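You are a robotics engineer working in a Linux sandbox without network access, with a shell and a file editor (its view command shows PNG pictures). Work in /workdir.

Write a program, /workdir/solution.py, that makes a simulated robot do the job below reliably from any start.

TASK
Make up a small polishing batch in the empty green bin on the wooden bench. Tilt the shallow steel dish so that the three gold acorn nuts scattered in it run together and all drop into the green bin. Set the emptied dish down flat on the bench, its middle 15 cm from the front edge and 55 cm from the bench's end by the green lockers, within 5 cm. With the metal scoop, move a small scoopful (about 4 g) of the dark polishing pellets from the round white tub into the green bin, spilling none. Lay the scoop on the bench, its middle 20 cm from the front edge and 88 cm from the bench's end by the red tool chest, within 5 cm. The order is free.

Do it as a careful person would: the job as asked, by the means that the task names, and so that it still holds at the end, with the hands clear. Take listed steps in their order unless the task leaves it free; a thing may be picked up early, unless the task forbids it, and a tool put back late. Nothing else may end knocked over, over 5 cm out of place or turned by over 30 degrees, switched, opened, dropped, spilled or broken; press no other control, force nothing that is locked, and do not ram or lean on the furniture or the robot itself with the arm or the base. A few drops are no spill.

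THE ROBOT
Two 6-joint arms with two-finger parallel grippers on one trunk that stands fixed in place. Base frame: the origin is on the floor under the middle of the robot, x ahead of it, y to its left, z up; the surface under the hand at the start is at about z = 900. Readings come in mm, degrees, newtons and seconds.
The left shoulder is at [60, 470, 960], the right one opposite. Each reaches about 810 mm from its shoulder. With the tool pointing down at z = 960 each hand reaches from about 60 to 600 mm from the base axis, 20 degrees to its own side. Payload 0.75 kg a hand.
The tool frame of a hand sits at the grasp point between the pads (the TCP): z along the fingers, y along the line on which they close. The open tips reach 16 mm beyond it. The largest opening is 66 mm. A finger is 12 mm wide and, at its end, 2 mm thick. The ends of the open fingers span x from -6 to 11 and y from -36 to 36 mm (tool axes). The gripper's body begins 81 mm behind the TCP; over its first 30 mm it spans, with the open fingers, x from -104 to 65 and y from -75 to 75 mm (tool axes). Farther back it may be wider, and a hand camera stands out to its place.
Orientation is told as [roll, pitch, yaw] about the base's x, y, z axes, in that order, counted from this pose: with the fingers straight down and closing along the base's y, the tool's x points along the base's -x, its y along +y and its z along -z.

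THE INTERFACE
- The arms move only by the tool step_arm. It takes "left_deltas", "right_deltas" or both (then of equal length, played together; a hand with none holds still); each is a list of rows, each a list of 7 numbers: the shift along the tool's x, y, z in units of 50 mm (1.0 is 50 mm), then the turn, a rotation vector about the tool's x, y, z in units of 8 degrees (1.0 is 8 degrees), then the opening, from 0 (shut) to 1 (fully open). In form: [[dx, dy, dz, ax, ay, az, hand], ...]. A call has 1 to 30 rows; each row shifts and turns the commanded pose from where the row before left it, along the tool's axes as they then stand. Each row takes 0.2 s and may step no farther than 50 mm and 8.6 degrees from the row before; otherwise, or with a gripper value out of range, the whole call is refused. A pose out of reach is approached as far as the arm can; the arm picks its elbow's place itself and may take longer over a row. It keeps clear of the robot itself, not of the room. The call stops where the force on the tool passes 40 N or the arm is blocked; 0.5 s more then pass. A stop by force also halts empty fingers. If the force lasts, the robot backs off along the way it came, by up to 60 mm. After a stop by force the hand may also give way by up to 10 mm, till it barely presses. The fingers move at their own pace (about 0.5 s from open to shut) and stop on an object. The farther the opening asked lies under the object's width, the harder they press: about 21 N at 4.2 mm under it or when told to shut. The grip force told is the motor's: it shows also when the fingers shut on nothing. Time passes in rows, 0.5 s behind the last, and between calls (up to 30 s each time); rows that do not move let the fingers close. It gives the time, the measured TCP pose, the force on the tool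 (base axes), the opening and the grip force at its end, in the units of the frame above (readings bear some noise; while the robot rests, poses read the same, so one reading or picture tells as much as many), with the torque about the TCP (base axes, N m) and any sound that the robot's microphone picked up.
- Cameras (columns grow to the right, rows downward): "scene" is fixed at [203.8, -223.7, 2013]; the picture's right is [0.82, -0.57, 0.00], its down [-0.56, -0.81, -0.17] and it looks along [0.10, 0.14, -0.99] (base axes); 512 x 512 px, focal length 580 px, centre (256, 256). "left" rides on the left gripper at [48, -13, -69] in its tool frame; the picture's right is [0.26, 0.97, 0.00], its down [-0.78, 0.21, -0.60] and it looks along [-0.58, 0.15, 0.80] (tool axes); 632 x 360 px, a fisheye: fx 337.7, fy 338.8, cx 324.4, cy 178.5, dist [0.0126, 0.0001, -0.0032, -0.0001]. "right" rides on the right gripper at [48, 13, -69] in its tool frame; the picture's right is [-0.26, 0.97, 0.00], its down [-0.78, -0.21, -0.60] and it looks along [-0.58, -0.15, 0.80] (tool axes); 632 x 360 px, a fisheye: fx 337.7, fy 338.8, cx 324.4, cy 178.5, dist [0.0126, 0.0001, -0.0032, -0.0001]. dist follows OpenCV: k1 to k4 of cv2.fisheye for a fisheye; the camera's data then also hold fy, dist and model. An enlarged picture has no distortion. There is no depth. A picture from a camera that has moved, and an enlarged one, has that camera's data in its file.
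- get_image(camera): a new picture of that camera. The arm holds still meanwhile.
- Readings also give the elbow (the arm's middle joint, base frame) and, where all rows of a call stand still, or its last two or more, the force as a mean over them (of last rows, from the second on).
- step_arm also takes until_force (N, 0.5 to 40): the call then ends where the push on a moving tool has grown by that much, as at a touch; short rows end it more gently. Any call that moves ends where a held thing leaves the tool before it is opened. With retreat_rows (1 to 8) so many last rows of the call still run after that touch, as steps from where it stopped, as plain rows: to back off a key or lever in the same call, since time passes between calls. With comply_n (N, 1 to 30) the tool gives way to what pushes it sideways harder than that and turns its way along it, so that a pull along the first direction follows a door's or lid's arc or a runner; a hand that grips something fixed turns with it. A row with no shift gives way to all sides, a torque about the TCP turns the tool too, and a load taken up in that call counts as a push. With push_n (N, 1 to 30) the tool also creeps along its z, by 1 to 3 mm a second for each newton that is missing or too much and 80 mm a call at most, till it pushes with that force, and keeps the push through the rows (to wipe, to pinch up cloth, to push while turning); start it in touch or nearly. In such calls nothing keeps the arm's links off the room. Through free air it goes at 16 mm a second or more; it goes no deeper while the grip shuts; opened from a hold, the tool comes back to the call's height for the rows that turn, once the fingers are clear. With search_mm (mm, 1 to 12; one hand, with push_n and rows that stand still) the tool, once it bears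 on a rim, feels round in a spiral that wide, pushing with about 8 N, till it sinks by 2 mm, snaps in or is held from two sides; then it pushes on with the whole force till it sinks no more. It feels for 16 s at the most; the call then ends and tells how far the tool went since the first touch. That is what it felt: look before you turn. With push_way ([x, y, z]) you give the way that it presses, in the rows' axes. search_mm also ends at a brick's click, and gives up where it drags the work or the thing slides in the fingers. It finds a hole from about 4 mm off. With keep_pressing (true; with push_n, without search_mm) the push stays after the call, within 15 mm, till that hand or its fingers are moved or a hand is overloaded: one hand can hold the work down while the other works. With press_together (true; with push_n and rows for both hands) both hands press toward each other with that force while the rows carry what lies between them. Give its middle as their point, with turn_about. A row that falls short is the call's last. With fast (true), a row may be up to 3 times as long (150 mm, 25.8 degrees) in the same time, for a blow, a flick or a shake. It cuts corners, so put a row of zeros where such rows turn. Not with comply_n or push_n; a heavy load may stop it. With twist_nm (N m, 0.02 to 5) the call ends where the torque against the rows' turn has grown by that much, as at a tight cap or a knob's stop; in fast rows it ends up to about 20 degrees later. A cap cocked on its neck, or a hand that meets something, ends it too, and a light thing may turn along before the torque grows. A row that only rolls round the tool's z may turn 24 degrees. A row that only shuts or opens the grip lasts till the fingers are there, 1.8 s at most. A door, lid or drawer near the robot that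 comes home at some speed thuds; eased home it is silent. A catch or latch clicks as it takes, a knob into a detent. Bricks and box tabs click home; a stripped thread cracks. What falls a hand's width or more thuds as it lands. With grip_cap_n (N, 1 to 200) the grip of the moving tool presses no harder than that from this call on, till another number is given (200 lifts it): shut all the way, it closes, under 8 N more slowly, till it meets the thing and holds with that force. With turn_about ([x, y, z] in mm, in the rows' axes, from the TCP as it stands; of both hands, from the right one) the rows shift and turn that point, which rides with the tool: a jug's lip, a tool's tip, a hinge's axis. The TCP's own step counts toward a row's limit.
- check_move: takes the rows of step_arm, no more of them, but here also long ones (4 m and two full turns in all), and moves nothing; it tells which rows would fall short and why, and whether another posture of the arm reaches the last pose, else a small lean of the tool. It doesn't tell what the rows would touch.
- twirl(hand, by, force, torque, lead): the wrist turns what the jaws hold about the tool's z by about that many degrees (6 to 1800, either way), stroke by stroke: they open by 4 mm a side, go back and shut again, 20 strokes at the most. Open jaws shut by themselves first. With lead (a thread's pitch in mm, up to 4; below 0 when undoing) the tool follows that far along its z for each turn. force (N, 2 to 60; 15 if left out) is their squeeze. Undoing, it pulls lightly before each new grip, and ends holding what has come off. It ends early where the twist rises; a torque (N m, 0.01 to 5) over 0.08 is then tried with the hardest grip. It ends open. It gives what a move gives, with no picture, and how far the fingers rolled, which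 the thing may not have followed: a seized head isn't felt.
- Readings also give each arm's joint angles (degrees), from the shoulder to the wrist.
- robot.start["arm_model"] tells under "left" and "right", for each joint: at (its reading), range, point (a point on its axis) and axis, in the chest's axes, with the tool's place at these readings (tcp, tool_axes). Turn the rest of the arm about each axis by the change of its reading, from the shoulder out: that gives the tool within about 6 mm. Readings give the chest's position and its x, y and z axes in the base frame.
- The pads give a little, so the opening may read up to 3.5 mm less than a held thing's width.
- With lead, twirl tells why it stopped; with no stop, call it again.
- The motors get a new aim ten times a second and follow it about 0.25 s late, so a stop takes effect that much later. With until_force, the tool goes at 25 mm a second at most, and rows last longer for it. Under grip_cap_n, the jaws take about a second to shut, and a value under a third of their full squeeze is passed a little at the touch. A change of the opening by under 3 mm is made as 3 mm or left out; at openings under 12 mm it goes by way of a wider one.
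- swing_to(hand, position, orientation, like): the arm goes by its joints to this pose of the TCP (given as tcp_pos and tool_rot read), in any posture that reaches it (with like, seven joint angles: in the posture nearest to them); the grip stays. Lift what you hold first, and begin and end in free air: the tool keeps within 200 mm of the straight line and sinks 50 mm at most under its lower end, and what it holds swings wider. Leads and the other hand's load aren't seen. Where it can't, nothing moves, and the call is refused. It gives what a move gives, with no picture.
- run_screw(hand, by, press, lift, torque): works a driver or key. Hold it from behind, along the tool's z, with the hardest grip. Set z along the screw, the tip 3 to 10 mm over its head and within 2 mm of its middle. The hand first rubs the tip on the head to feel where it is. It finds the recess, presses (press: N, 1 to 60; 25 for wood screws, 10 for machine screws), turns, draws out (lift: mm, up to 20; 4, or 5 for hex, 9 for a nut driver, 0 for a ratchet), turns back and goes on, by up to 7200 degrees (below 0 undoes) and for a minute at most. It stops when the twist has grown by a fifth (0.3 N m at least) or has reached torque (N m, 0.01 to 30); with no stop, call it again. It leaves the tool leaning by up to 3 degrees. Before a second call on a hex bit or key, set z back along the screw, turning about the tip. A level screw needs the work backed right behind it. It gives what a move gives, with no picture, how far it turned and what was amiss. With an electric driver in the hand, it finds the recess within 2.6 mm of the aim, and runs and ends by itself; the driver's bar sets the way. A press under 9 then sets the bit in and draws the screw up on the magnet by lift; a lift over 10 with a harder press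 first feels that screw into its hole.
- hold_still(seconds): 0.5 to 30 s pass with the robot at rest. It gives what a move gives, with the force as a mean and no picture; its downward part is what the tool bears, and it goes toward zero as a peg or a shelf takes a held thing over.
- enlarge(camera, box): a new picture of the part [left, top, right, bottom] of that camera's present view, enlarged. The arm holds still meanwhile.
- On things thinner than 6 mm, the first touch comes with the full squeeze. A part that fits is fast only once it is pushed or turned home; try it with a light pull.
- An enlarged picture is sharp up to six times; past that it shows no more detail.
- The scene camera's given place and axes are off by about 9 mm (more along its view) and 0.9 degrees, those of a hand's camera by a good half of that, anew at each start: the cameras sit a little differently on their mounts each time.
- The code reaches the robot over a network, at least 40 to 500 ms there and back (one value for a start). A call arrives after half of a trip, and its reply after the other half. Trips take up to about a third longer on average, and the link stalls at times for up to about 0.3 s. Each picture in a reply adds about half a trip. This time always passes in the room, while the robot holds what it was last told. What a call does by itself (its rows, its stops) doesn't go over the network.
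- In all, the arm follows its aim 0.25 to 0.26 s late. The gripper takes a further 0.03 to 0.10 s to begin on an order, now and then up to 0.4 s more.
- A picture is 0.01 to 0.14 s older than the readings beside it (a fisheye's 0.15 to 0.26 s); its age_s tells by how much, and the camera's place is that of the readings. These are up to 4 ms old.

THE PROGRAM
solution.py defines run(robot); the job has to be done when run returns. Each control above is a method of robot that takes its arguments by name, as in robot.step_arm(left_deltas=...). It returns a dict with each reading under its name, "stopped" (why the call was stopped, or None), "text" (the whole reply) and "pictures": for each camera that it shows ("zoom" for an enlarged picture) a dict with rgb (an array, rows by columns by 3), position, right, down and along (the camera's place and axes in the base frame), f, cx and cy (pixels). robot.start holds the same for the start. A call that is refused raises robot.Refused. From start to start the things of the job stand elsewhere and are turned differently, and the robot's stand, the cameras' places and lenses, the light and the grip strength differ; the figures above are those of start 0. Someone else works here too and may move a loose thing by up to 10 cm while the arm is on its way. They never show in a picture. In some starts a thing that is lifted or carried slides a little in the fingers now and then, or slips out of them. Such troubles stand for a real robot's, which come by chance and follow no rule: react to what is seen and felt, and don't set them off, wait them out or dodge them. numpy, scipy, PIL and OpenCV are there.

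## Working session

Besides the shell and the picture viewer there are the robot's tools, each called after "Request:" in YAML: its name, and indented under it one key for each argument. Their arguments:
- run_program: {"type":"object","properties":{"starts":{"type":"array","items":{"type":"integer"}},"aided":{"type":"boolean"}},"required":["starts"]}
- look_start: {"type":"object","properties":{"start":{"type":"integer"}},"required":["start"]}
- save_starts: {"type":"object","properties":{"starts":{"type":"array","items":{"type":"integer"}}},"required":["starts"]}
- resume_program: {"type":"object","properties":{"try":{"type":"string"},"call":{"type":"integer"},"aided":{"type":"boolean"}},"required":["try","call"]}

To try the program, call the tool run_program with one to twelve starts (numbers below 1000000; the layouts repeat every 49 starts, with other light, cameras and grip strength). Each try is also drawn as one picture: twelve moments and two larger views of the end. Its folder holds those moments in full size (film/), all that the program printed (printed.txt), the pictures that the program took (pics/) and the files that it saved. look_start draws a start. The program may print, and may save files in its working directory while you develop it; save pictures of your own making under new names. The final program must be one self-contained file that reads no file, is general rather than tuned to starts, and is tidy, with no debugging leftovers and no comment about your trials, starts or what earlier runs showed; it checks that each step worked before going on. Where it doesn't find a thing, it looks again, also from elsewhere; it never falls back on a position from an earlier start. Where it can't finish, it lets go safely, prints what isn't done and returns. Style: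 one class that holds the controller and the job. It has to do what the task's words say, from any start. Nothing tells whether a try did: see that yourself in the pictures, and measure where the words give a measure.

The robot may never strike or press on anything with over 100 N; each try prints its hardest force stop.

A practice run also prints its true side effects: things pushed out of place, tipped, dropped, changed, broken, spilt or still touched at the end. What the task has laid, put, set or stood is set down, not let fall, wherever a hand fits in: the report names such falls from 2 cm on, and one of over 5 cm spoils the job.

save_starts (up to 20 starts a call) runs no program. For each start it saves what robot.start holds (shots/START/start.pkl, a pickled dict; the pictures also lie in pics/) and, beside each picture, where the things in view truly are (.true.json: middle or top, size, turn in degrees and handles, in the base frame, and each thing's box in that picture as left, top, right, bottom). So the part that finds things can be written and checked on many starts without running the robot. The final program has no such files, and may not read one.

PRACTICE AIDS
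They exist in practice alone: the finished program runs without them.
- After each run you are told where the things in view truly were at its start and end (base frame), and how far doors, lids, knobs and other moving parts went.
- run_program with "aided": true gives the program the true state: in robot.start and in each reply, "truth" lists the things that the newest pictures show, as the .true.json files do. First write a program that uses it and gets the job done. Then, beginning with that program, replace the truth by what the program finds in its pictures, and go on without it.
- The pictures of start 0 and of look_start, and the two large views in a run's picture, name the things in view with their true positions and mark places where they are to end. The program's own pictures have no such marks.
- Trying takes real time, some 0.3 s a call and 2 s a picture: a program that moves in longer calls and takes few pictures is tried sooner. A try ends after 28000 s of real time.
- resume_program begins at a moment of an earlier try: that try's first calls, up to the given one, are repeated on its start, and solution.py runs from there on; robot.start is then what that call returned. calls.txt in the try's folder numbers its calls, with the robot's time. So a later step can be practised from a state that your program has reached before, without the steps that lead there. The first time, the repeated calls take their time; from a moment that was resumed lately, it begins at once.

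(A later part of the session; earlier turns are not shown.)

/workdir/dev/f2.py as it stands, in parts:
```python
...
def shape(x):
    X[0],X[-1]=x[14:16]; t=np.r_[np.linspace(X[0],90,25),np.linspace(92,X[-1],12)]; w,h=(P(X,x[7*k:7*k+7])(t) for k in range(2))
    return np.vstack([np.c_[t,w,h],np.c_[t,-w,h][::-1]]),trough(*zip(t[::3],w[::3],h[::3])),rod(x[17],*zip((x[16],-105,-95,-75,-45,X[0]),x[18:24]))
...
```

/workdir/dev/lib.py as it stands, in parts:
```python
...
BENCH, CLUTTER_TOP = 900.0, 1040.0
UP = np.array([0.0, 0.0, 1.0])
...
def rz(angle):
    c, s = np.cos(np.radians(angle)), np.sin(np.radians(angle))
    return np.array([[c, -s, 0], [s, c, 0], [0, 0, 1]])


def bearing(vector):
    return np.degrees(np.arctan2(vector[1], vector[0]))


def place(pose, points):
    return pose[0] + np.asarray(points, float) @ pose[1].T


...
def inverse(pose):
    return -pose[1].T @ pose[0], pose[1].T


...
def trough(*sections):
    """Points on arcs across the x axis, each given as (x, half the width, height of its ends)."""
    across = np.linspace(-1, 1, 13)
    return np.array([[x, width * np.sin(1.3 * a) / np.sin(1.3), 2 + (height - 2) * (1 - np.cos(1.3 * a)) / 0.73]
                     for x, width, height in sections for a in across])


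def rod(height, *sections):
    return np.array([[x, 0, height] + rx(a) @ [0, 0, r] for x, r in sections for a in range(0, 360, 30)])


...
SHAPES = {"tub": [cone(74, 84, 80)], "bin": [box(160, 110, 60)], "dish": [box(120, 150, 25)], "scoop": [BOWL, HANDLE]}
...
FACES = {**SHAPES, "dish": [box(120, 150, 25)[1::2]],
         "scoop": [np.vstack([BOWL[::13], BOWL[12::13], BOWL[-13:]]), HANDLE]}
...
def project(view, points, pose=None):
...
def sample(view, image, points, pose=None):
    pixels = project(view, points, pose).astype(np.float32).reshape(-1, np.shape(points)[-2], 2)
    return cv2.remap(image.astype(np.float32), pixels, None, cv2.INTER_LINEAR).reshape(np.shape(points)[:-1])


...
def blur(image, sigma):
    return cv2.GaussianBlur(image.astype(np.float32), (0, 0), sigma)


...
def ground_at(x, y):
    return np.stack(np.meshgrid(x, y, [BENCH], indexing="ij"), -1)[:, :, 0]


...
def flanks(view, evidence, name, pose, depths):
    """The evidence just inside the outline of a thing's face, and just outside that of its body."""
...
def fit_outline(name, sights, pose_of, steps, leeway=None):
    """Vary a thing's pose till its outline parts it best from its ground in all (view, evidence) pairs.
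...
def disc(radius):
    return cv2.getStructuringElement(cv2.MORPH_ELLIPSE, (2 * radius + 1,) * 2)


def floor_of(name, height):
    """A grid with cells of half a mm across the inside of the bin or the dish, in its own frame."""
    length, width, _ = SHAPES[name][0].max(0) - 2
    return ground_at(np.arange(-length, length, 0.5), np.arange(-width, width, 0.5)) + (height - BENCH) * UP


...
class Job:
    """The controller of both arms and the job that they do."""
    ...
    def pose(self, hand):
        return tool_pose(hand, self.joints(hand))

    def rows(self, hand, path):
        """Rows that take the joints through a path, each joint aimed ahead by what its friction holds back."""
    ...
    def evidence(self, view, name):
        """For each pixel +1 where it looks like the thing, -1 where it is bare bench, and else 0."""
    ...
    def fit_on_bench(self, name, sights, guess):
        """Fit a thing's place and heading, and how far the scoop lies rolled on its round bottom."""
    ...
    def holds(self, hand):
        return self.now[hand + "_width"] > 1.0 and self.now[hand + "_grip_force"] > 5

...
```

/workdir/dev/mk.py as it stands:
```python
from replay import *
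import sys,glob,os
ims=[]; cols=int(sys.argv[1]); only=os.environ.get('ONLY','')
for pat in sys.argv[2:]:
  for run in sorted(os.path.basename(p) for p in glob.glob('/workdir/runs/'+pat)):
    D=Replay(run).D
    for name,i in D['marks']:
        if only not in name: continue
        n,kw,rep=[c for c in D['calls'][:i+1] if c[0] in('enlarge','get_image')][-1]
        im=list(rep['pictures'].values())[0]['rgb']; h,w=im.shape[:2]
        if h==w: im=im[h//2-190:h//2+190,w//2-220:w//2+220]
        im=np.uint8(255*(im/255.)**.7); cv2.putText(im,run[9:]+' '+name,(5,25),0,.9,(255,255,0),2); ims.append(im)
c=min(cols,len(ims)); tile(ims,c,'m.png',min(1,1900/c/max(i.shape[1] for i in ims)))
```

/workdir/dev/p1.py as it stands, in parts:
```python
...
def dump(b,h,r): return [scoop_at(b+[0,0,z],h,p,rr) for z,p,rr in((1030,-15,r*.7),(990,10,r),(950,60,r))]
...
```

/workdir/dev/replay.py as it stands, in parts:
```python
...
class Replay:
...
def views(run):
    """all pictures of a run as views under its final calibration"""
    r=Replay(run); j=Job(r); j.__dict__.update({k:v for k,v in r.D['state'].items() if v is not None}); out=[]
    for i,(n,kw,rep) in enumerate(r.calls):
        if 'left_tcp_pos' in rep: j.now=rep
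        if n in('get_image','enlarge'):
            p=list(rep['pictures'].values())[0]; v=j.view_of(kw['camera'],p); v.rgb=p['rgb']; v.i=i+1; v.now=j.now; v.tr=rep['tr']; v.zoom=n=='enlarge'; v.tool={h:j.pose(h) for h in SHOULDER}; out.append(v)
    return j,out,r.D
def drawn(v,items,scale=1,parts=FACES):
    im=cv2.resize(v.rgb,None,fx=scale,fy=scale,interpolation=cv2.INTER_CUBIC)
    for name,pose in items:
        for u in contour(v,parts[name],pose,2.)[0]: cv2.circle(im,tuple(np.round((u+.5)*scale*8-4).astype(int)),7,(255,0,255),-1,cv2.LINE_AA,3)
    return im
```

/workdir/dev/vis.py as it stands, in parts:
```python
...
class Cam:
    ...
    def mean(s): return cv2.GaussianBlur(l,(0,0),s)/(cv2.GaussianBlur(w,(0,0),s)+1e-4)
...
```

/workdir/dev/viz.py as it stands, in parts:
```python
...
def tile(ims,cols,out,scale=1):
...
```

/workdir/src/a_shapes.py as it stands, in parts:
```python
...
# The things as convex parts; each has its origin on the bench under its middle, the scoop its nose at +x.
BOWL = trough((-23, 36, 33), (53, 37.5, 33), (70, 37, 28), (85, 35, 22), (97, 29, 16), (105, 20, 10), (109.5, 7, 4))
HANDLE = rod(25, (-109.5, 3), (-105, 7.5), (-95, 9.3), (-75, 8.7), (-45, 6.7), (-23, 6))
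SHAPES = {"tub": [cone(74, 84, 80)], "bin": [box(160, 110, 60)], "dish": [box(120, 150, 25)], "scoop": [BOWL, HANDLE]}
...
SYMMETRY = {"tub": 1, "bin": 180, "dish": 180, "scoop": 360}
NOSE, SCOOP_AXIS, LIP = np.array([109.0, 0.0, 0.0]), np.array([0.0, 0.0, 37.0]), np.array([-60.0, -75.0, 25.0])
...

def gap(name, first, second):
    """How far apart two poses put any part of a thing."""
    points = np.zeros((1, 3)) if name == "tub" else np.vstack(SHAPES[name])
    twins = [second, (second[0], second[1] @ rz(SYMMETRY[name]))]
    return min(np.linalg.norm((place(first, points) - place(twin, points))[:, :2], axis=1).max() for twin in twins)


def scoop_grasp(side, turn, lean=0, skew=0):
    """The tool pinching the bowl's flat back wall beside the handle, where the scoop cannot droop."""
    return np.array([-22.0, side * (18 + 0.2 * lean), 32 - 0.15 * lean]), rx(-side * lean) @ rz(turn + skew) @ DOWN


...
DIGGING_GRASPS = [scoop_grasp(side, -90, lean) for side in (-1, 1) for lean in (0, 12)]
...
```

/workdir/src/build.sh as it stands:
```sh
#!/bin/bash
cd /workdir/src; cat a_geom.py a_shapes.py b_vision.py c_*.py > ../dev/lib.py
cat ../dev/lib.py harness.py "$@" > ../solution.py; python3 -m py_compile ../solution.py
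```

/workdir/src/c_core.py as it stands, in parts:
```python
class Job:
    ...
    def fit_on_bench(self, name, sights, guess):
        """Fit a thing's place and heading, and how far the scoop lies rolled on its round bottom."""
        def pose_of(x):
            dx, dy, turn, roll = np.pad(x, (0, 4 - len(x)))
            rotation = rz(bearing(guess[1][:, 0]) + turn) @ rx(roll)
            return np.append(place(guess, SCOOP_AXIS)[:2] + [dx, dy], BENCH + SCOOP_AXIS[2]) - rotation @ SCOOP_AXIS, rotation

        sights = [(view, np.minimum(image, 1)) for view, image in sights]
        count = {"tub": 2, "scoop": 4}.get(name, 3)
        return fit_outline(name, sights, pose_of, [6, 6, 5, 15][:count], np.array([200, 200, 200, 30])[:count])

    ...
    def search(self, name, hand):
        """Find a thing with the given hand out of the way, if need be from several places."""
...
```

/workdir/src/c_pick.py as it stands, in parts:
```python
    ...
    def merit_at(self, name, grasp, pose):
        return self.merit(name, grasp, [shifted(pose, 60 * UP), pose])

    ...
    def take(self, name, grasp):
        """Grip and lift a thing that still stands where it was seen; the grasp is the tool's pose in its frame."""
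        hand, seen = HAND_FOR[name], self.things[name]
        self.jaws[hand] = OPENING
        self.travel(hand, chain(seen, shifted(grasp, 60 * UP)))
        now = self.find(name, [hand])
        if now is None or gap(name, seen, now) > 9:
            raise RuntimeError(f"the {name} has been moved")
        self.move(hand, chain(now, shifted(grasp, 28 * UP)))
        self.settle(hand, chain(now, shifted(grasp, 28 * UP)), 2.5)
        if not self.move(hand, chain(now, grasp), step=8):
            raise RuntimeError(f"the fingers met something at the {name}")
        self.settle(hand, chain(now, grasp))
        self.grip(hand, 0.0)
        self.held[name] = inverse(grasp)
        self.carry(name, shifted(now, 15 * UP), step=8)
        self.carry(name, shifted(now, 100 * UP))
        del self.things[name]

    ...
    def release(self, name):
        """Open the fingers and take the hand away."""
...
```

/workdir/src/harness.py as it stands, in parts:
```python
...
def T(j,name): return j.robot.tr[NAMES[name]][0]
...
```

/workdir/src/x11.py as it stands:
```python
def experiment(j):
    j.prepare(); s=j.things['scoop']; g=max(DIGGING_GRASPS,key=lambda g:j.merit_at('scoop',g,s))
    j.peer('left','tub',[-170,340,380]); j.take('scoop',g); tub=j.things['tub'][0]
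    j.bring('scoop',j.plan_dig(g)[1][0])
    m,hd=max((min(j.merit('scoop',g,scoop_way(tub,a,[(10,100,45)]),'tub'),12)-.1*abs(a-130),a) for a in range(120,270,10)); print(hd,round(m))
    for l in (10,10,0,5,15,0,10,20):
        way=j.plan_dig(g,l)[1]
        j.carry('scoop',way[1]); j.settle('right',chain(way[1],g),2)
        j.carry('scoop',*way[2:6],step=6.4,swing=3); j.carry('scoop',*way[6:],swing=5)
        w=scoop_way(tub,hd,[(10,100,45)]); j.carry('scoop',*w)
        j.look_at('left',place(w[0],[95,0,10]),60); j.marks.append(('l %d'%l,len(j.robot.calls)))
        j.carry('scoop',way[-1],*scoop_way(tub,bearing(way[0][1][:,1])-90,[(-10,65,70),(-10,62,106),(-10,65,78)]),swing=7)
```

View /workdir/dev/m.png

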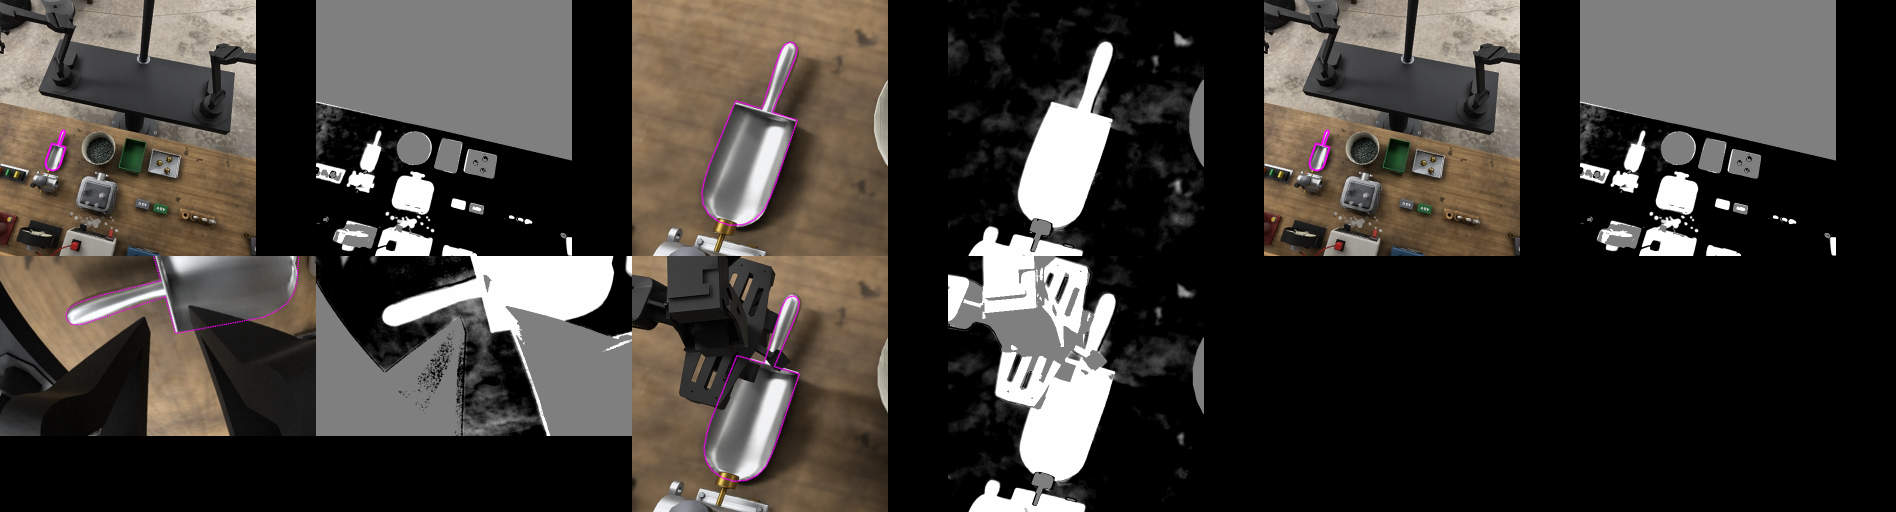

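```bash
cd /workdir/dev; cat > r29.py <<'E'
from replay import *
import lib,glob,os,gc
data=[]
for run in '027_start6 027_start0 026_start9 025_start7 024_start24 022_start11 022_start13 021_start39 021_start32 020_start14'.split():
    j,V,D=views(run); j.things.pop('scoop',None); j.held={}
    k=0
    for v in V:
        if v.now['right_width']<5: break
        if 'flour scoop' not in v.tr: continue
        t=v.tr['flour scoop'][0]
        if t['tilt']>1: continue
        tp=(np.array([*t['centre'][:2],900.]),rz(bearing(np.array(t['centre'])-t['handles'][0])))
        u=project(v,place(tp,np.vstack(SHAPES['scoop']))); inside=((u>0)&(u<v.rgb.shape[1::-1])).all(1).mean()
        d=np.linalg.norm(tp[0]-v.pose[0]); ppm=v.focal[0]/d
        if ppm>1.0 and inside>.6 and v.camera!='left':
            ev=np.minimum(j.evidence(v,'scoop'),1); v.tone=v.tone[...,:1]; data.append((run,v,ev,tp)); k+=1
    print(run,k,end='; '); del V,D,j; gc.collect()
pickle.dump(data,open('sh.pkl','wb'))
E
python3 r29.py; cat > r30.py <<'E'
from replay import *
import lib
data=pickle.load(open('sh.pkl','rb'))
x0=np.array([-23,36,33, 37.5,33, 37,28, 35,22, 29,16, 20,10, 109.5,7,4, 25,-109.5,7.5,9.3,8.7,6.7,6.])
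def setshape(x):
    B=trough((x[0],x[1],x[2]),(53,x[3],x[4]),(70,x[5],x[6]),(85,x[7],x[8]),(97,x[9],x[10]),(105,x[11],x[12]),(x[13],x[14],x[15]))
    H=rod(x[16],(x[17],3),(x[17]+4.5,x[18]),(-95,x[19]),(-75,x[20]),(-45,x[21]),(x[0],x[22]))
    SHAPES['scoop']=[B,H]; FACES['scoop']=[np.vstack([B[::13],B[12::13],B[-13:]]),H]
def c1(v,ev,p):
    a,b=flanks(v,ev,'scoop',p,[.5,1,2]); return b.mean()-a.mean()
x=x0.copy()
for it in range(3):
    setshape(x); P=[]
    for run,v,ev,tp in data:
        f=lambda y:(tp[0]+[y[0],y[1],0],rz(y[2])@tp[1]); p,c,d=fit_outline('scoop',[(v,ev)],f,[3,3,2],np.array([20,20,10])); P.append((p,c,d))
    good=[(v,ev,p) for (r,v,ev,tp),(p,c,d) in zip(data,P) if c>.4]
    def cost(x):
        setshape(x); return np.mean([c1(*g) for g in good])+2e-4*np.sum((x-x0)**2)
    best=cost(x)
    for st in(2,1,.5):
      for k in range(len(x)):
        for sg in(1,-1):
            while True:
                y=x.copy(); y[k]+=sg*st; c=cost(y)
                if c<best-1e-4: x,best=y,c
                else: break
    print(len(good),round(best,3),x)
setshape(x); tile([drawn(v,[('scoop',p)]) for v,ev,p in good if v.camera=='right'][:9],3,'m.png',.9)
print(np.mean([tp[1].T@(p[0]-tp[0]) for (r,v,ev,tp),(p,c,d) in zip(data,P)],0))
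E
time python3 r30.py
```

```text
027_start6 4; 027_start0 7; 026_start9 8; 025_start7 7; 024_start24 6; 022_start11 5; 022_start13 7; 021_start39 6; 021_start32 7; 020_start14 5; 60 -0.842 [ -23.    36.    33.    37.5   33.    37.5   27.5   35.    23.    29.    16.5   20.    10.   109.5    8.5    6.    25.  -109.5    8.5   10.3    8.7    7.2    6. ]
60 -0.848 [ -23.    36.    33.    37.5   33.    37.5   27.5   35.    23.    29.    16.5   20.    10.   109.5    8.5    6.    25.  -109.5    8.5   10.3    8.7    7.2    6. ]
60 -0.848 [ -23.    36.    33.    37.5   33.    37.5   27.5   35.    23.    29.    16.5   20.    10.   109.5    8.5    6.    25.  -109.5    8.5   10.3    8.7    7.2    6. ]
[ 0.3 -0.9  0. ]
real	0m26.520s
user	0m26.575s
sys	0m0.103s
```

View /workdir/dev/m.png

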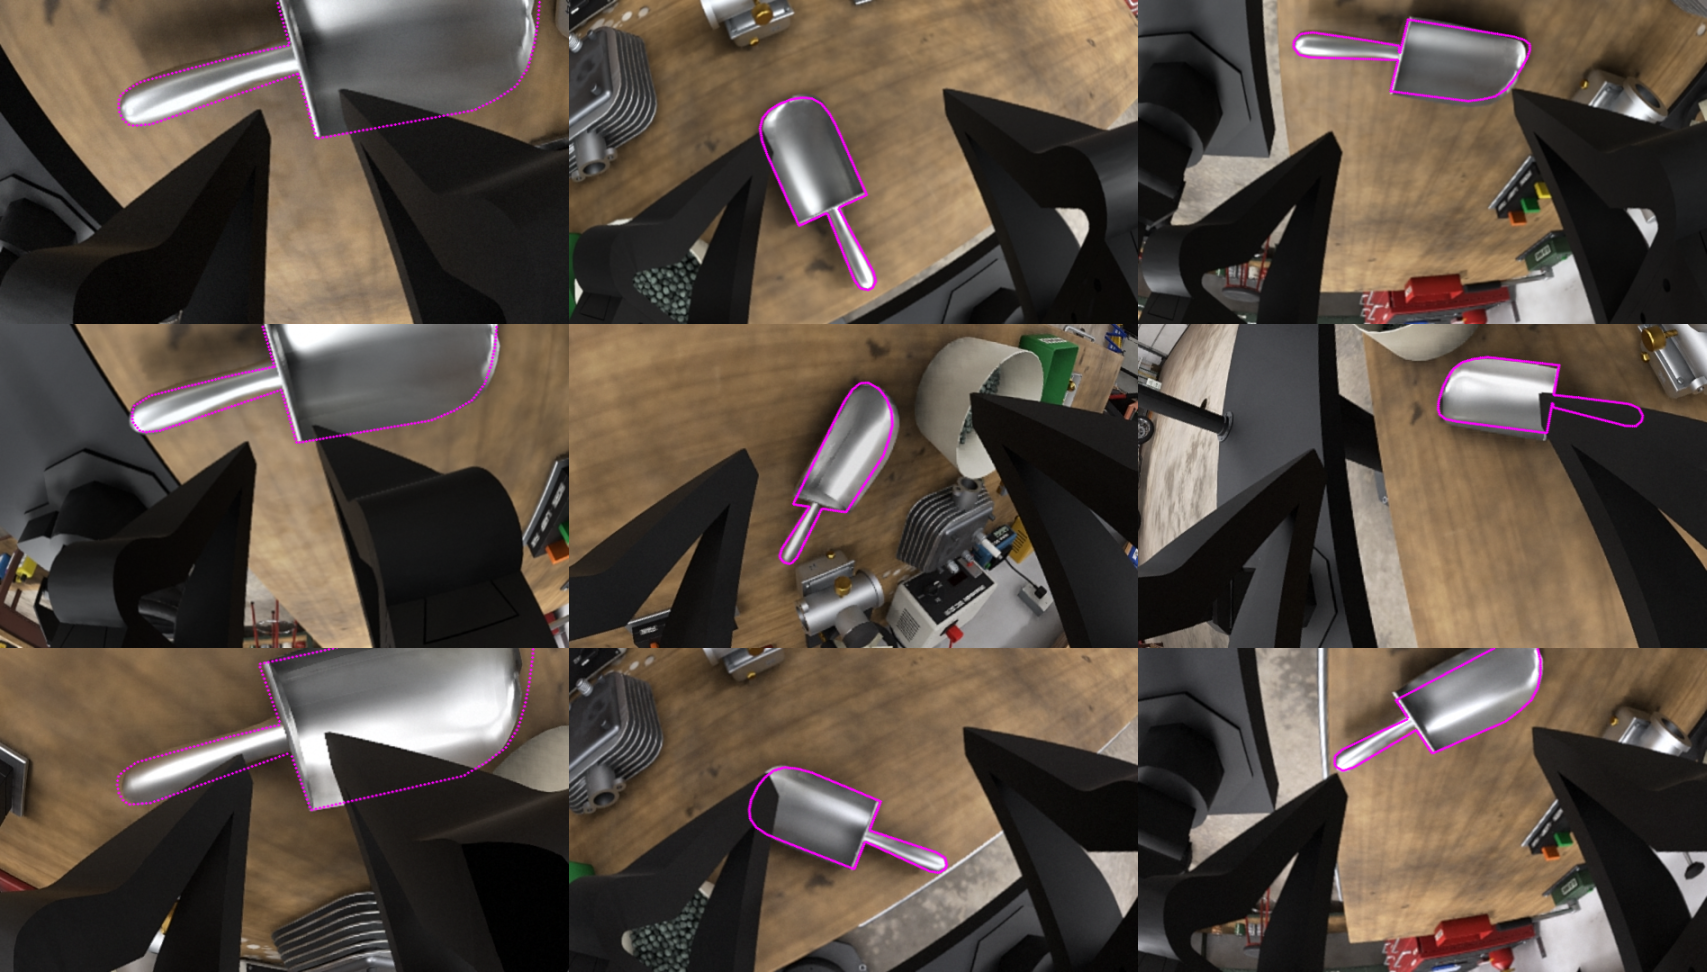

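```bash
cd /workdir/src; rm -f ../dev/m.png ../dev/sh.pkl; python3 - <<'E'
s=open('a_shapes.py').read()
s=s.replace("(70, 37, 28), (85, 35, 22), (97, 29, 16), (105, 20, 10), (109.5, 7, 4))","(70, 37.5, 28), (85, 35, 23), (97, 29, 16), (105, 20, 10), (109.5, 8, 5))")
s=s.replace("(-105, 7.5), (-95, 9.3), (-75, 8.7), (-45, 6.7)","(-105, 8.3), (-95, 10), (-75, 8.7), (-45, 7)")
a=s.index("def gap("); b=s.index("def scoop_grasp")
s=s[:a]+'''def gap(name, first, second):
    """About how far apart two poses on the bench put the ends of a thing."""
    turn = (bearing(first[1][:, 0]) - bearing(second[1][:, 0]) + SYMMETRY[name] / 2) % SYMMETRY[name] - SYMMETRY[name] / 2
    return np.linalg.norm(place(first, SCOOP_AXIS) - place(second, SCOOP_AXIS)) + abs(turn)


'''+s[b:]
open('a_shapes.py','w').write(s)
s=open('c_core.py').read()
s=s.replace("np.array([200, 200, 200, 30])[:count])","np.array([200, 200, 200, 12])[:count])")
open('c_core.py','w').write(s)
s=open('c_pick.py').read()
s=s.replace("gap(name, seen, now) > 9:","gap(name, seen, now) > 20:")
open('c_pick.py','w').write(s)
s=open('x11.py').read()
s=s.replace("j.take('scoop',g); tub","g=get(j); tub")
s='''def get(j):
    for _ in range(5):
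        s=j.search('scoop','right'); g=max(DIGGING_GRASPS,key=lambda g:j.merit_at('scoop',g,s))
        try: j.take('scoop',g); return g
        except RuntimeError as e: print(e); j.release('scoop')
'''+s
open('x11.py','w').write(s)
E
./build.sh x11.py
```

```text
(no output)
```

Request:
run_program:
  starts: [0,6]
  aided: true

```text
start 0: the program ran to its end; ended at 235 s after 112 calls; force stops 0; side effects: media scoop is still touched; picture: runs/028_start0/film.png
truly, at the start (base frame, mm): parts dish middle [370.0, 200.0, 912.0], turned 0.0 degrees; finished bin middle [370.0, 30.0, 930.0], turned 90.0 degrees; tarnished acorn nut middle [340.0, 220.0, 919.0], turned 0.0 degrees; tarnished acorn nut middle [370.0, 175.0, 919.0], turned 0.0 degrees; tarnished acorn nut middle [400.0, 220.0, 919.0], turned 0.0 degrees; main bench top top [630.0, -200.0, 900.0], turned -90.0 degrees; flour scoop middle [361.0, -332.0, 921.0], turned 177.0 degrees; tub of tumbling media middle [330.0, -127.0, 940.0], turned 92.0 degrees; idle screw middle [549.0, -350.0, 970.0], turned to 0.0 degrees (shut 0.0, open 180.0); carburettor top middle [600.0, -350.0, 1025.0], turned -90.0 degrees; new spark plug middle [590.0, 460.0, 944.0], turned 0.0 degrees; used spark plug middle [590.0, 420.0, 944.0], turned 0.0 degrees; horn fuse middle [600.0, -514.0, 937.0], turned -90.0 degrees; choke knob middle [628.0, -388.0, 998.0], slid to -0.0 (shut 0.0, open 15.0); sooty spark plug middle [590.0, 380.0, 944.0], turned 0.0 degrees; lamp fuse middle [600.0, -560.0, 937.0], turned -90.0 degrees
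truly, at the end (base frame, mm): parts dish middle [370.0, 200.0, 912.0], turned 0.0 degrees; finished bin middle [370.0, 30.0, 930.0], turned 90.0 degrees; tarnished acorn nut middle [340.0, 220.0, 919.0], turned 0.0 degrees; tarnished acorn nut middle [370.0, 175.0, 919.0], turned 0.0 degrees; tarnished acorn nut middle [400.0, 220.0, 919.0], turned 0.0 degrees; main bench top top [630.0, -200.0, 900.0], turned -90.0 degrees; flour scoop middle [359.0, -135.0, 1069.0], turned -7.0 degrees; tub of tumbling media middle [330.0, -127.0, 940.0], turned 92.0 degrees; fitted spark plug middle [600.0, -65.0, 1001.0], turned -90.0 degrees; cylinder head middle [588.0, -100.0, 947.0], turned -90.0 degrees; idle screw middle [549.0, -350.0, 970.0], turned to 0.0 degrees (shut 0.0, open 180.0); carburettor top middle [600.0, -350.0, 1025.0], turned -90.0 degrees; fuse drawer middle [390.0, 44.0, 767.0], slid to 0.0 (shut 0.0, open 304.0); carburettor middle [606.0, -350.0, 957.0], turned -90.0 degrees; flat lamp battery middle [590.0, 130.0, 911.0], turned -90.0 degrees; choke knob middle [628.0, -388.0, 998.0], slid to -0.0 (shut 0.0, open 15.0)
truly, parts that move: idle screw turns from 0 (shut) to 180 (open) degrees: 0 at the start, 0 to 0 on the way, 0 at the end; choke knob slides from 0 (shut) to 15 (open) mm: -0 at the start, -0 to -0 on the way, -0 at the end; remote button slides from 0 (shut) to 5 (open) mm: -0 at the start, -0 to -0 on the way, -0 at the end; relay drawer slides from 0 (shut) to 304 (open) mm: 0 at the start, 0 to 0 on the way, 0 at the end; bearing drawer slides from 0 (shut) to 304 (open) mm: 0 at the start, 0 to 0 on the way, 0 at the end; fuse drawer slides from 0 (shut) to 304 (open) mm: 0 at the start, 0 to 0 on the way, 0 at the end; voltage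 dial turns from 0 (shut) to 180 (open) degrees: 0 at the start, 0 to 0 on the way, 0 at the end
150 10

start 6: the program ran to its end; ended at 205 s after 109 calls; force stops 0; side effects: media scoop is still touched; picture: runs/028_start6/film.png
truly, at the start (base frame, mm): parts dish middle [470.0, 250.0, 912.0], turned 0.0 degrees; finished bin middle [470.0, 80.0, 930.0], turned 90.0 degrees; tarnished acorn nut middle [440.0, 270.0, 919.0], turned 0.0 degrees; tarnished acorn nut middle [470.0, 225.0, 919.0], turned 0.0 degrees; tarnished acorn nut middle [500.0, 270.0, 919.0], turned 0.0 degrees; main bench top top [730.0, -150.0, 900.0], turned -90.0 degrees; flour scoop middle [532.0, -316.0, 921.0], turned 179.0 degrees; tub of tumbling media middle [479.0, -96.0, 940.0], turned -79.0 degrees; idle screw middle [649.0, -300.0, 970.0], turned to 0.0 degrees (shut 0.0, open 180.0); bearing drawer middle [490.0, -394.0, 767.0], slid to 0.0 (shut 0.0, open 304.0); used spark plug middle [690.0, 470.0, 944.0], turned 0.0 degrees; sooty spark plug middle [690.0, 430.0, 944.0], turned 0.0 degrees; new spark plug middle [690.0, 510.0, 944.0], turned 0.0 degrees; relay drawer middle [490.0, 583.0, 767.0], slid to 0.0 (shut 0.0, open 304.0)
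truly, at the end (base frame, mm): parts dish middle [470.0, 250.0, 912.0], turned 0.0 degrees; finished bin middle [470.0, 80.0, 930.0], turned 90.0 degrees; tarnished acorn nut middle [440.0, 270.0, 919.0], turned 0.0 degrees; tarnished acorn nut middle [470.0, 225.0, 919.0], turned 0.0 degrees; tarnished acorn nut middle [500.0, 270.0, 919.0], turned 0.0 degrees; main bench top top [730.0, -150.0, 900.0], turned -90.0 degrees; flour scoop middle [491.0, -101.0, 1076.0], turned 28.0 degrees; tub of tumbling media middle [479.0, -96.0, 940.0], turned -79.0 degrees; fitted spark plug middle [700.0, -15.0, 1001.0], turned -90.0 degrees; cylinder head middle [688.0, -50.0, 947.0], turned -90.0 degrees; idle screw middle [649.0, -300.0, 970.0], turned to 0.0 degrees (shut 0.0, open 180.0); carburettor top middle [700.0, -300.0, 1025.0], turned -90.0 degrees; carburettor middle [706.0, -300.0, 957.0], turned -90.0 degrees; choke knob middle [728.0, -338.0, 998.0], slid to -0.0 (shut 0.0, open 15.0); flat lamp battery middle [690.0, 180.0, 911.0], turned -90.0 degrees; voltage dial middle [852.0, -65.0, 960.0], turned to 0.0 degrees (shut 0.0, open 180.0)
truly, parts that move: idle screw turns from 0 (shut) to 180 (open) degrees: 0 at the start, 0 to 0 on the way, 0 at the end; bearing drawer slides from 0 (shut) to 304 (open) mm: 0 at the start, 0 to 0 on the way, 0 at the end; relay drawer slides from 0 (shut) to 304 (open) mm: 0 at the start, 0 to 0 on the way, 0 at the end; choke knob slides from 0 (shut) to 15 (open) mm: -0 at the start, -0 to -0 on the way, -0 at the end; fuse drawer slides from 0 (shut) to 304 (open) mm: 0 at the start, 0 to 0 on the way, 0 at the end; voltage dial turns from 0 (shut) to 180 (open) degrees: 0 at the start, 0 to 0 on the way, 0 at the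 end; supply switch turns from 0 (shut) to 50 (open) degrees: -0 at the start, -0 to -0 on the way, -0 at the end
200 5
```

```bash
cd /workdir/dev; python3 mk.py 8 '028*'
```

```text
(no output)
```

View /workdir/dev/m.png

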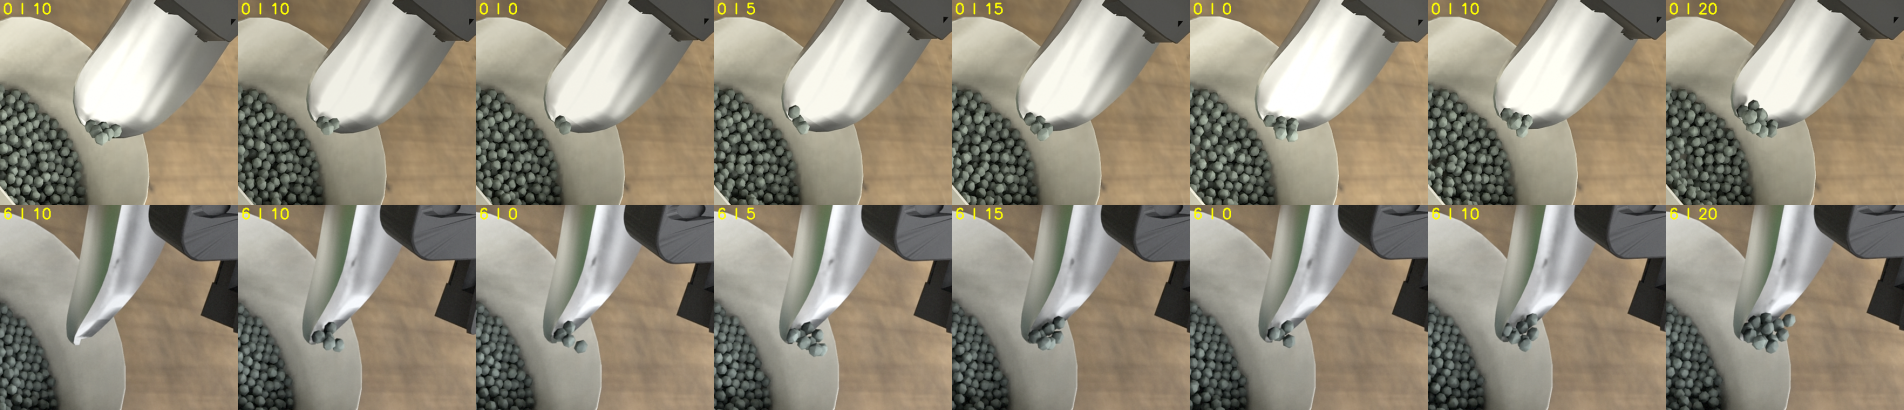

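```bash
cd /workdir/dev; rm m.png; cat > r20.py <<'E'
from replay import *
import sys,glob,os
name='flour scoop' if len(sys.argv)<3 else 'parts dish'; h='right' if len(sys.argv)<3 else 'left'
for run in sorted(os.path.basename(p) for p in glob.glob('/workdir/runs/'+sys.argv[1])):
    r=Replay(run); j=Job(r); j.zero=r.D['state']['zero']; out=[]; last=None
    for i,(n,kw,rep) in enumerate(r.calls):
        if n!='step_arm': continue
        j.now=rep
        if not j.holds(h):
            if out: print(run,' '.join(out),'| until',i+1,round(rep['clock']-t0)); out=[]
            continue
        t=rep['tr'].get(name,[None])[0]
        if t is None: continue
        q=place(inverse(j.pose(h)),t['handles'][0] if h=='right' else t['centre'])
        if not out: t0=rep['clock']; last=q+99
        if np.abs(q-last).max()>2.5: out.append('%d@%.0fs%s'%(i+1,rep['clock']-t0,np.round(q).astype(int).tolist())); last=q
    if out: print(run,' '.join(out))
E
python3 r20.py '026*'; python3 r20.py '028*'; python3 r20.py '025*';  python3 r20.py '024*'; python3 r20.py '026*' dish
```

```text
026_start0 50@0s[20, -41, 7] 53@8s[19, -46, 10] 69@48s[24, -46, 10] | until 74 54
026_start9 59@0s[-22, -45, 11] 68@8s[-23, -42, 11] 72@23s[-21, -44, 16] 77@29s[-22, -40, 14] 78@32s[-19, -31, 28] 79@33s[-19, -43, 16] 81@42s[-18, -41, 12] | until 86 47
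026_start9 106@0s[20, -41, 7] 109@9s[20, -44, 15] 119@22s[20, -45, 19] 120@28s[22, -44, 25] 126@35s[22, -40, 23] 127@38s[21, -31, 35] 128@38s[23, -43, 25] 130@49s[28, -41, 30] 135@54s[29, -41, 27] | until 136 55
028_start0 51@0s[21, -42, 9] 54@9s[19, -46, 13] 61@27s[20, -45, 17] 65@38s[18, -46, 20] 74@61s[20, -44, 20] 80@75s[18, -46, 21] 82@80s[18, -45, 27] 112@153s[17, -45, 31]
028_start6 53@0s[24, -49, 11] 56@9s[19, -40, 7] 57@12s[15, -42, 6] 76@58s[18, -41, 5]
025_start0 49@0s[19, 42, 7] 53@10s[15, 44, 10] 57@18s[22, 49, 9] 58@20s[22, 44, 11] 63@29s[22, 50, 9] 68@36s[22, 44, 12] 72@45s[23, 49, 9] 77@52s[22, 44, 11] 80@60s[22, 49, 9] 85@68s[22, 44, 12] 89@76s[22, 49, 9] 94@84s[22, 44, 12] 97@92s[22, 49, 10] 102@99s[22, 43, 12] 105@107s[22, 48, 10] 110@114s[22, 44, 12] 113@122s[23, 48, 10] 118@130s[22, 44, 18] 123@139s[22, 50, 16] 128@146s[21, 44, 18] 132@155s[22, 49, 16] 137@162s[22, 43, 19] 142@172s[22, 50, 20] 147@180s[21, 44, 22] 151@188s[21, 49, 20] 156@196s[21, 43, 23] 159@203s[22, 49, 24] 164@211s[21, 43, 27]
025_start7 49@0s[17, 48, 7] 53@11s[21, 43, 5] 57@19s[18, 46, 5] 59@22s[17, 43, 6] 61@29s[19, 45, 4] 74@54s[16, 43, 7] 82@68s[18, 46, 5] 84@73s[17, 43, 10] 89@84s[18, 46, 10] 93@91s[17, 43, 11] 102@105s[18, 45, 10] 104@110s[17, 43, 10] 111@124s[17, 45, 10] 116@131s[18, 43, 11] 122@143s[18, 46, 9] 126@150s[17, 43, 11] 133@163s[18, 46, 12] 137@170s[16, 43, 12] 143@181s[19, 45, 11] 156@207s[17, 43, 16] 163@219s[18, 46, 15] 165@224s[17, 43, 16] 172@238s[17, 46, 15] 176@245s[17, 43, 16]
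025_start9 49@0s[22, 46, 9] 53@8s[19, 44, 13] 56@13s[25, 46, 12] 57@15s[24, 42, 12] 62@23s[25, 47, 12] 67@30s[25, 42, 12] 70@37s[24, 47, 13] 75@43s[25, 42, 12] 81@53s[24, 46, 12] 86@60s[25, 42, 12] 90@68s[24, 47, 13] 95@75s[25, 42, 12] 101@84s[24, 46, 13] 106@91s[25, 42, 12] 111@99s[24, 47, 15] 116@106s[25, 42, 16] 122@115s[24, 47, 16] 127@122s[25, 42, 19] 133@130s[24, 46, 19] 138@137s[25, 42, 20] 142@145s[24, 47, 26] 147@151s[24, 42, 27] 152@156s[26, 41, 32] 153@161s[26, 47, 28] 154@162s[25, 47, 31] | until 158 168
024_start0 48@0s[20, -42, 7] | until 49 1
024_start0 62@0s[19, -42, 8] | until 64 4
024_start24 51@0s[19, -38, 11] | until 53 3
024_start9 49@0s[16, -45, 8] 55@7s[15, -42, 7] 59@17s[15, -44, 11] 64@33s[16, -42, 16] 73@57s[15, -43, 13] 78@69s[19, -40, 25] 80@76s[16, -44, 22] 85@88s[19, -40, 25] 87@95s[17, -44, 23] 92@107s[19, -41, 24] 94@114s[18, -44, 25] 99@126s[21, -41, 28] 101@134s[18, -44, 25] 106@146s[20, -40, 32] 108@154s[17, -43, 31] 113@167s[21, -40, 32] 115@175s[18, -44, 31] 120@188s[21, -40, 33] 122@196s[18, -43, 31] 127@209s[21, -40, 32] 129@218s[18, -43, 31] 134@231s[22, -41, 33] 136@240s[18, -43, 31] 142@256s[19, -40, 30] 145@264s[19, -43, 31]
026_start0 100@0s[6, -72, 8] 106@11s[9, -72, 7] 108@20s[9, -71, 13] | until 116 35
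026_start9 161@0s[2, -76, 12] 175@30s[2, -79, 12] | until 177 32
```

```bash
cd /workdir/dev; cat > cnt_data.py <<'E'
# collect rectified bin floors from runs -> cnt.pkl
from replay import *
import sys,glob,os,gc
db=pickle.load(open('cnt.pkl','rb')) if os.path.exists('cnt.pkl') else {}
for pat in sys.argv[1:]:
  for run in sorted(os.path.basename(p) for p in glob.glob('/workdir/runs/'+pat)):
    j,V,D=views(run); j.held={}
    for name,i in D['marks']:
        if name=='top' or name.startswith('pel') or 'bin nuts' in name:
            v=[v for v in V if v.i<=i+1 and v.camera=='left' and v.zoom][-1]
            t=v.tr['finished bin'][0]; guess=(np.array([*t['centre'][:2],900.]),rz(t['yaw']+90))
            pose,*q=j.fit_on_bench('bin',[(v,j.evidence(v,'bin'))],guess)
            db[run,v.i,'nuts' if 'nuts' in name else 'pel']=(SimpleNamespace(**{k:getattr(v,k) for k in('rgb','pose','focal','centre','dist')}),j.wood['left'],pose)
    del j,V,D; gc.collect()
pickle.dump(db,open('cnt.pkl','wb')); print(len(db))
E
python3 cnt_data.py '023*' '026*'; cat > r31.py <<'E'
from replay import *
db=pickle.load(open('cnt.pkl','rb')); rows=[[],[],[]]
for key,(v,wood,pose) in db.items():
    if key[2]!='pel': continue
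    grid=floor_of('bin',7); R,G,B=(sample(v,blur(v.rgb[...,k],1.5),place(pose,grid)) for k in range(3)); O=(R+B)/2
    k=np.percentile(O/(G+1),20); W=O-k*G
    rows[0].append(np.uint8(255*np.clip(np.dstack([R,G,B])/140,0,1)**.5)); rows[1].append(np.uint8(np.clip(W/(G+3)*450+30,0,255))); rows[2].append(np.uint8(np.clip(np.log(O+2)*70-70,0,255)))
tile(sum(rows,[]),len(rows[0]),'m.png',1)
E
python3 r31.py
```

```text
8
```

View /workdir/dev/m.png

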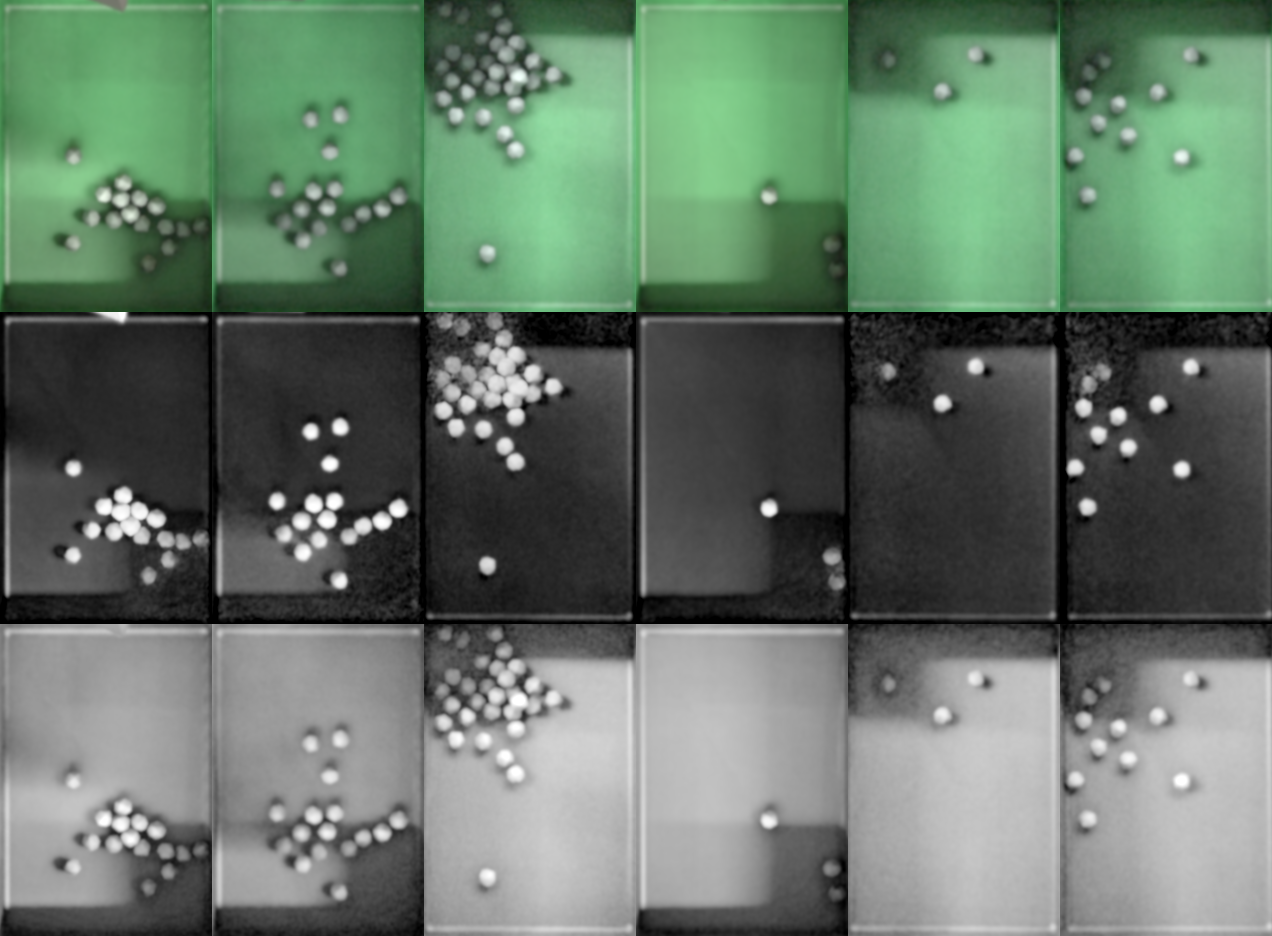

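```bash
cd /workdir/dev; cat > r31.py <<'E'
from replay import *
import sys
db=pickle.load(open('cnt.pkl','rb')); ims=[]
def floor_of(name, height):
    length, width, _ = SHAPES[name][0].max(0) + 2
    return ground_at(np.arange(-length, length, 0.5), np.arange(-width, width, 0.5)) + (height - BENCH) * UP
for key,(v,wood,pose) in db.items():
    if key[2]!='pel' or key[0]<sys.argv[1]: continue
    grid=floor_of('bin',7); R,G,B=(blur(sample(v,v.rgb[...,k],place(pose,grid)),2) for k in range(3)); O=(R+B)/2
    grey=(O-np.percentile(O/(G+1),20)*G)/(G+2)
    core=cv2.morphologyEx(grey,cv2.MORPH_OPEN,disc(3))
    F=core+.25*np.log(O+2); blob=blur(F,2.5)-blur(F,8)
    ring=disc(13)-np.pad(disc(11),2)
    lift=core-cv2.erode(blur(grey,2),ring)
    pk=(blob==cv2.dilate(blob,disc(9)))&(blob>.02)&(core>.08)
    c=np.argwhere(pk); sc=sorted([(round(100*blob[tuple(p)]),round(100*core[tuple(p)])) for p in c],key=lambda a:-a[1])
    ok=[p for p in c if core[tuple(p)]>.18 and blob[tuple(p)]>.035]
    print(key[:2],len(ok),' '.join('%d/%d'%s for s in sc[max(0,len(ok)-4):len(ok)]),'|',' '.join('%d/%d'%s for s in sc[len(ok):len(ok)+4]))
    im=np.uint8(255*np.clip(np.dstack([R,G,B])/140,0,1)**.5)
    for p in ok: cv2.circle(im,(int(p[1]),int(p[0])),2,(255,0,255),-1)
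    cv2.putText(im,'%s %d'%(key[0][9:],len(ok)),(5,170),0,.6,(255,255,0),2)
    ims.append(im)
tile(ims,min(len(ims),10),'m.png',.83)
E
python3 r31.py 0
```

```text
('023_start0', 115) 19 25/33 29/32 25/27 22/21 | 18/16 10/16 9/16 8/16
('023_start7', 114) 21 31/40 11/22 16/22 4/19 | 4/18 15/17 8/17 9/17
('023_start9', 113) 29 28/28 27/28 19/25 17/21 | 8/15 3/14 17/13 7/12
('026_start0', 81) 6 31/31 25/25 17/20 20/20 | 9/16 9/15 7/14 9/14
('026_start9', 92) 6 27/29 16/22 10/20 9/19 | 18/18 8/17 8/17 7/15
('026_start9', 142) 19 9/20 9/19 9/19 19/19 | 8/17 7/15 3/15 7/15
```

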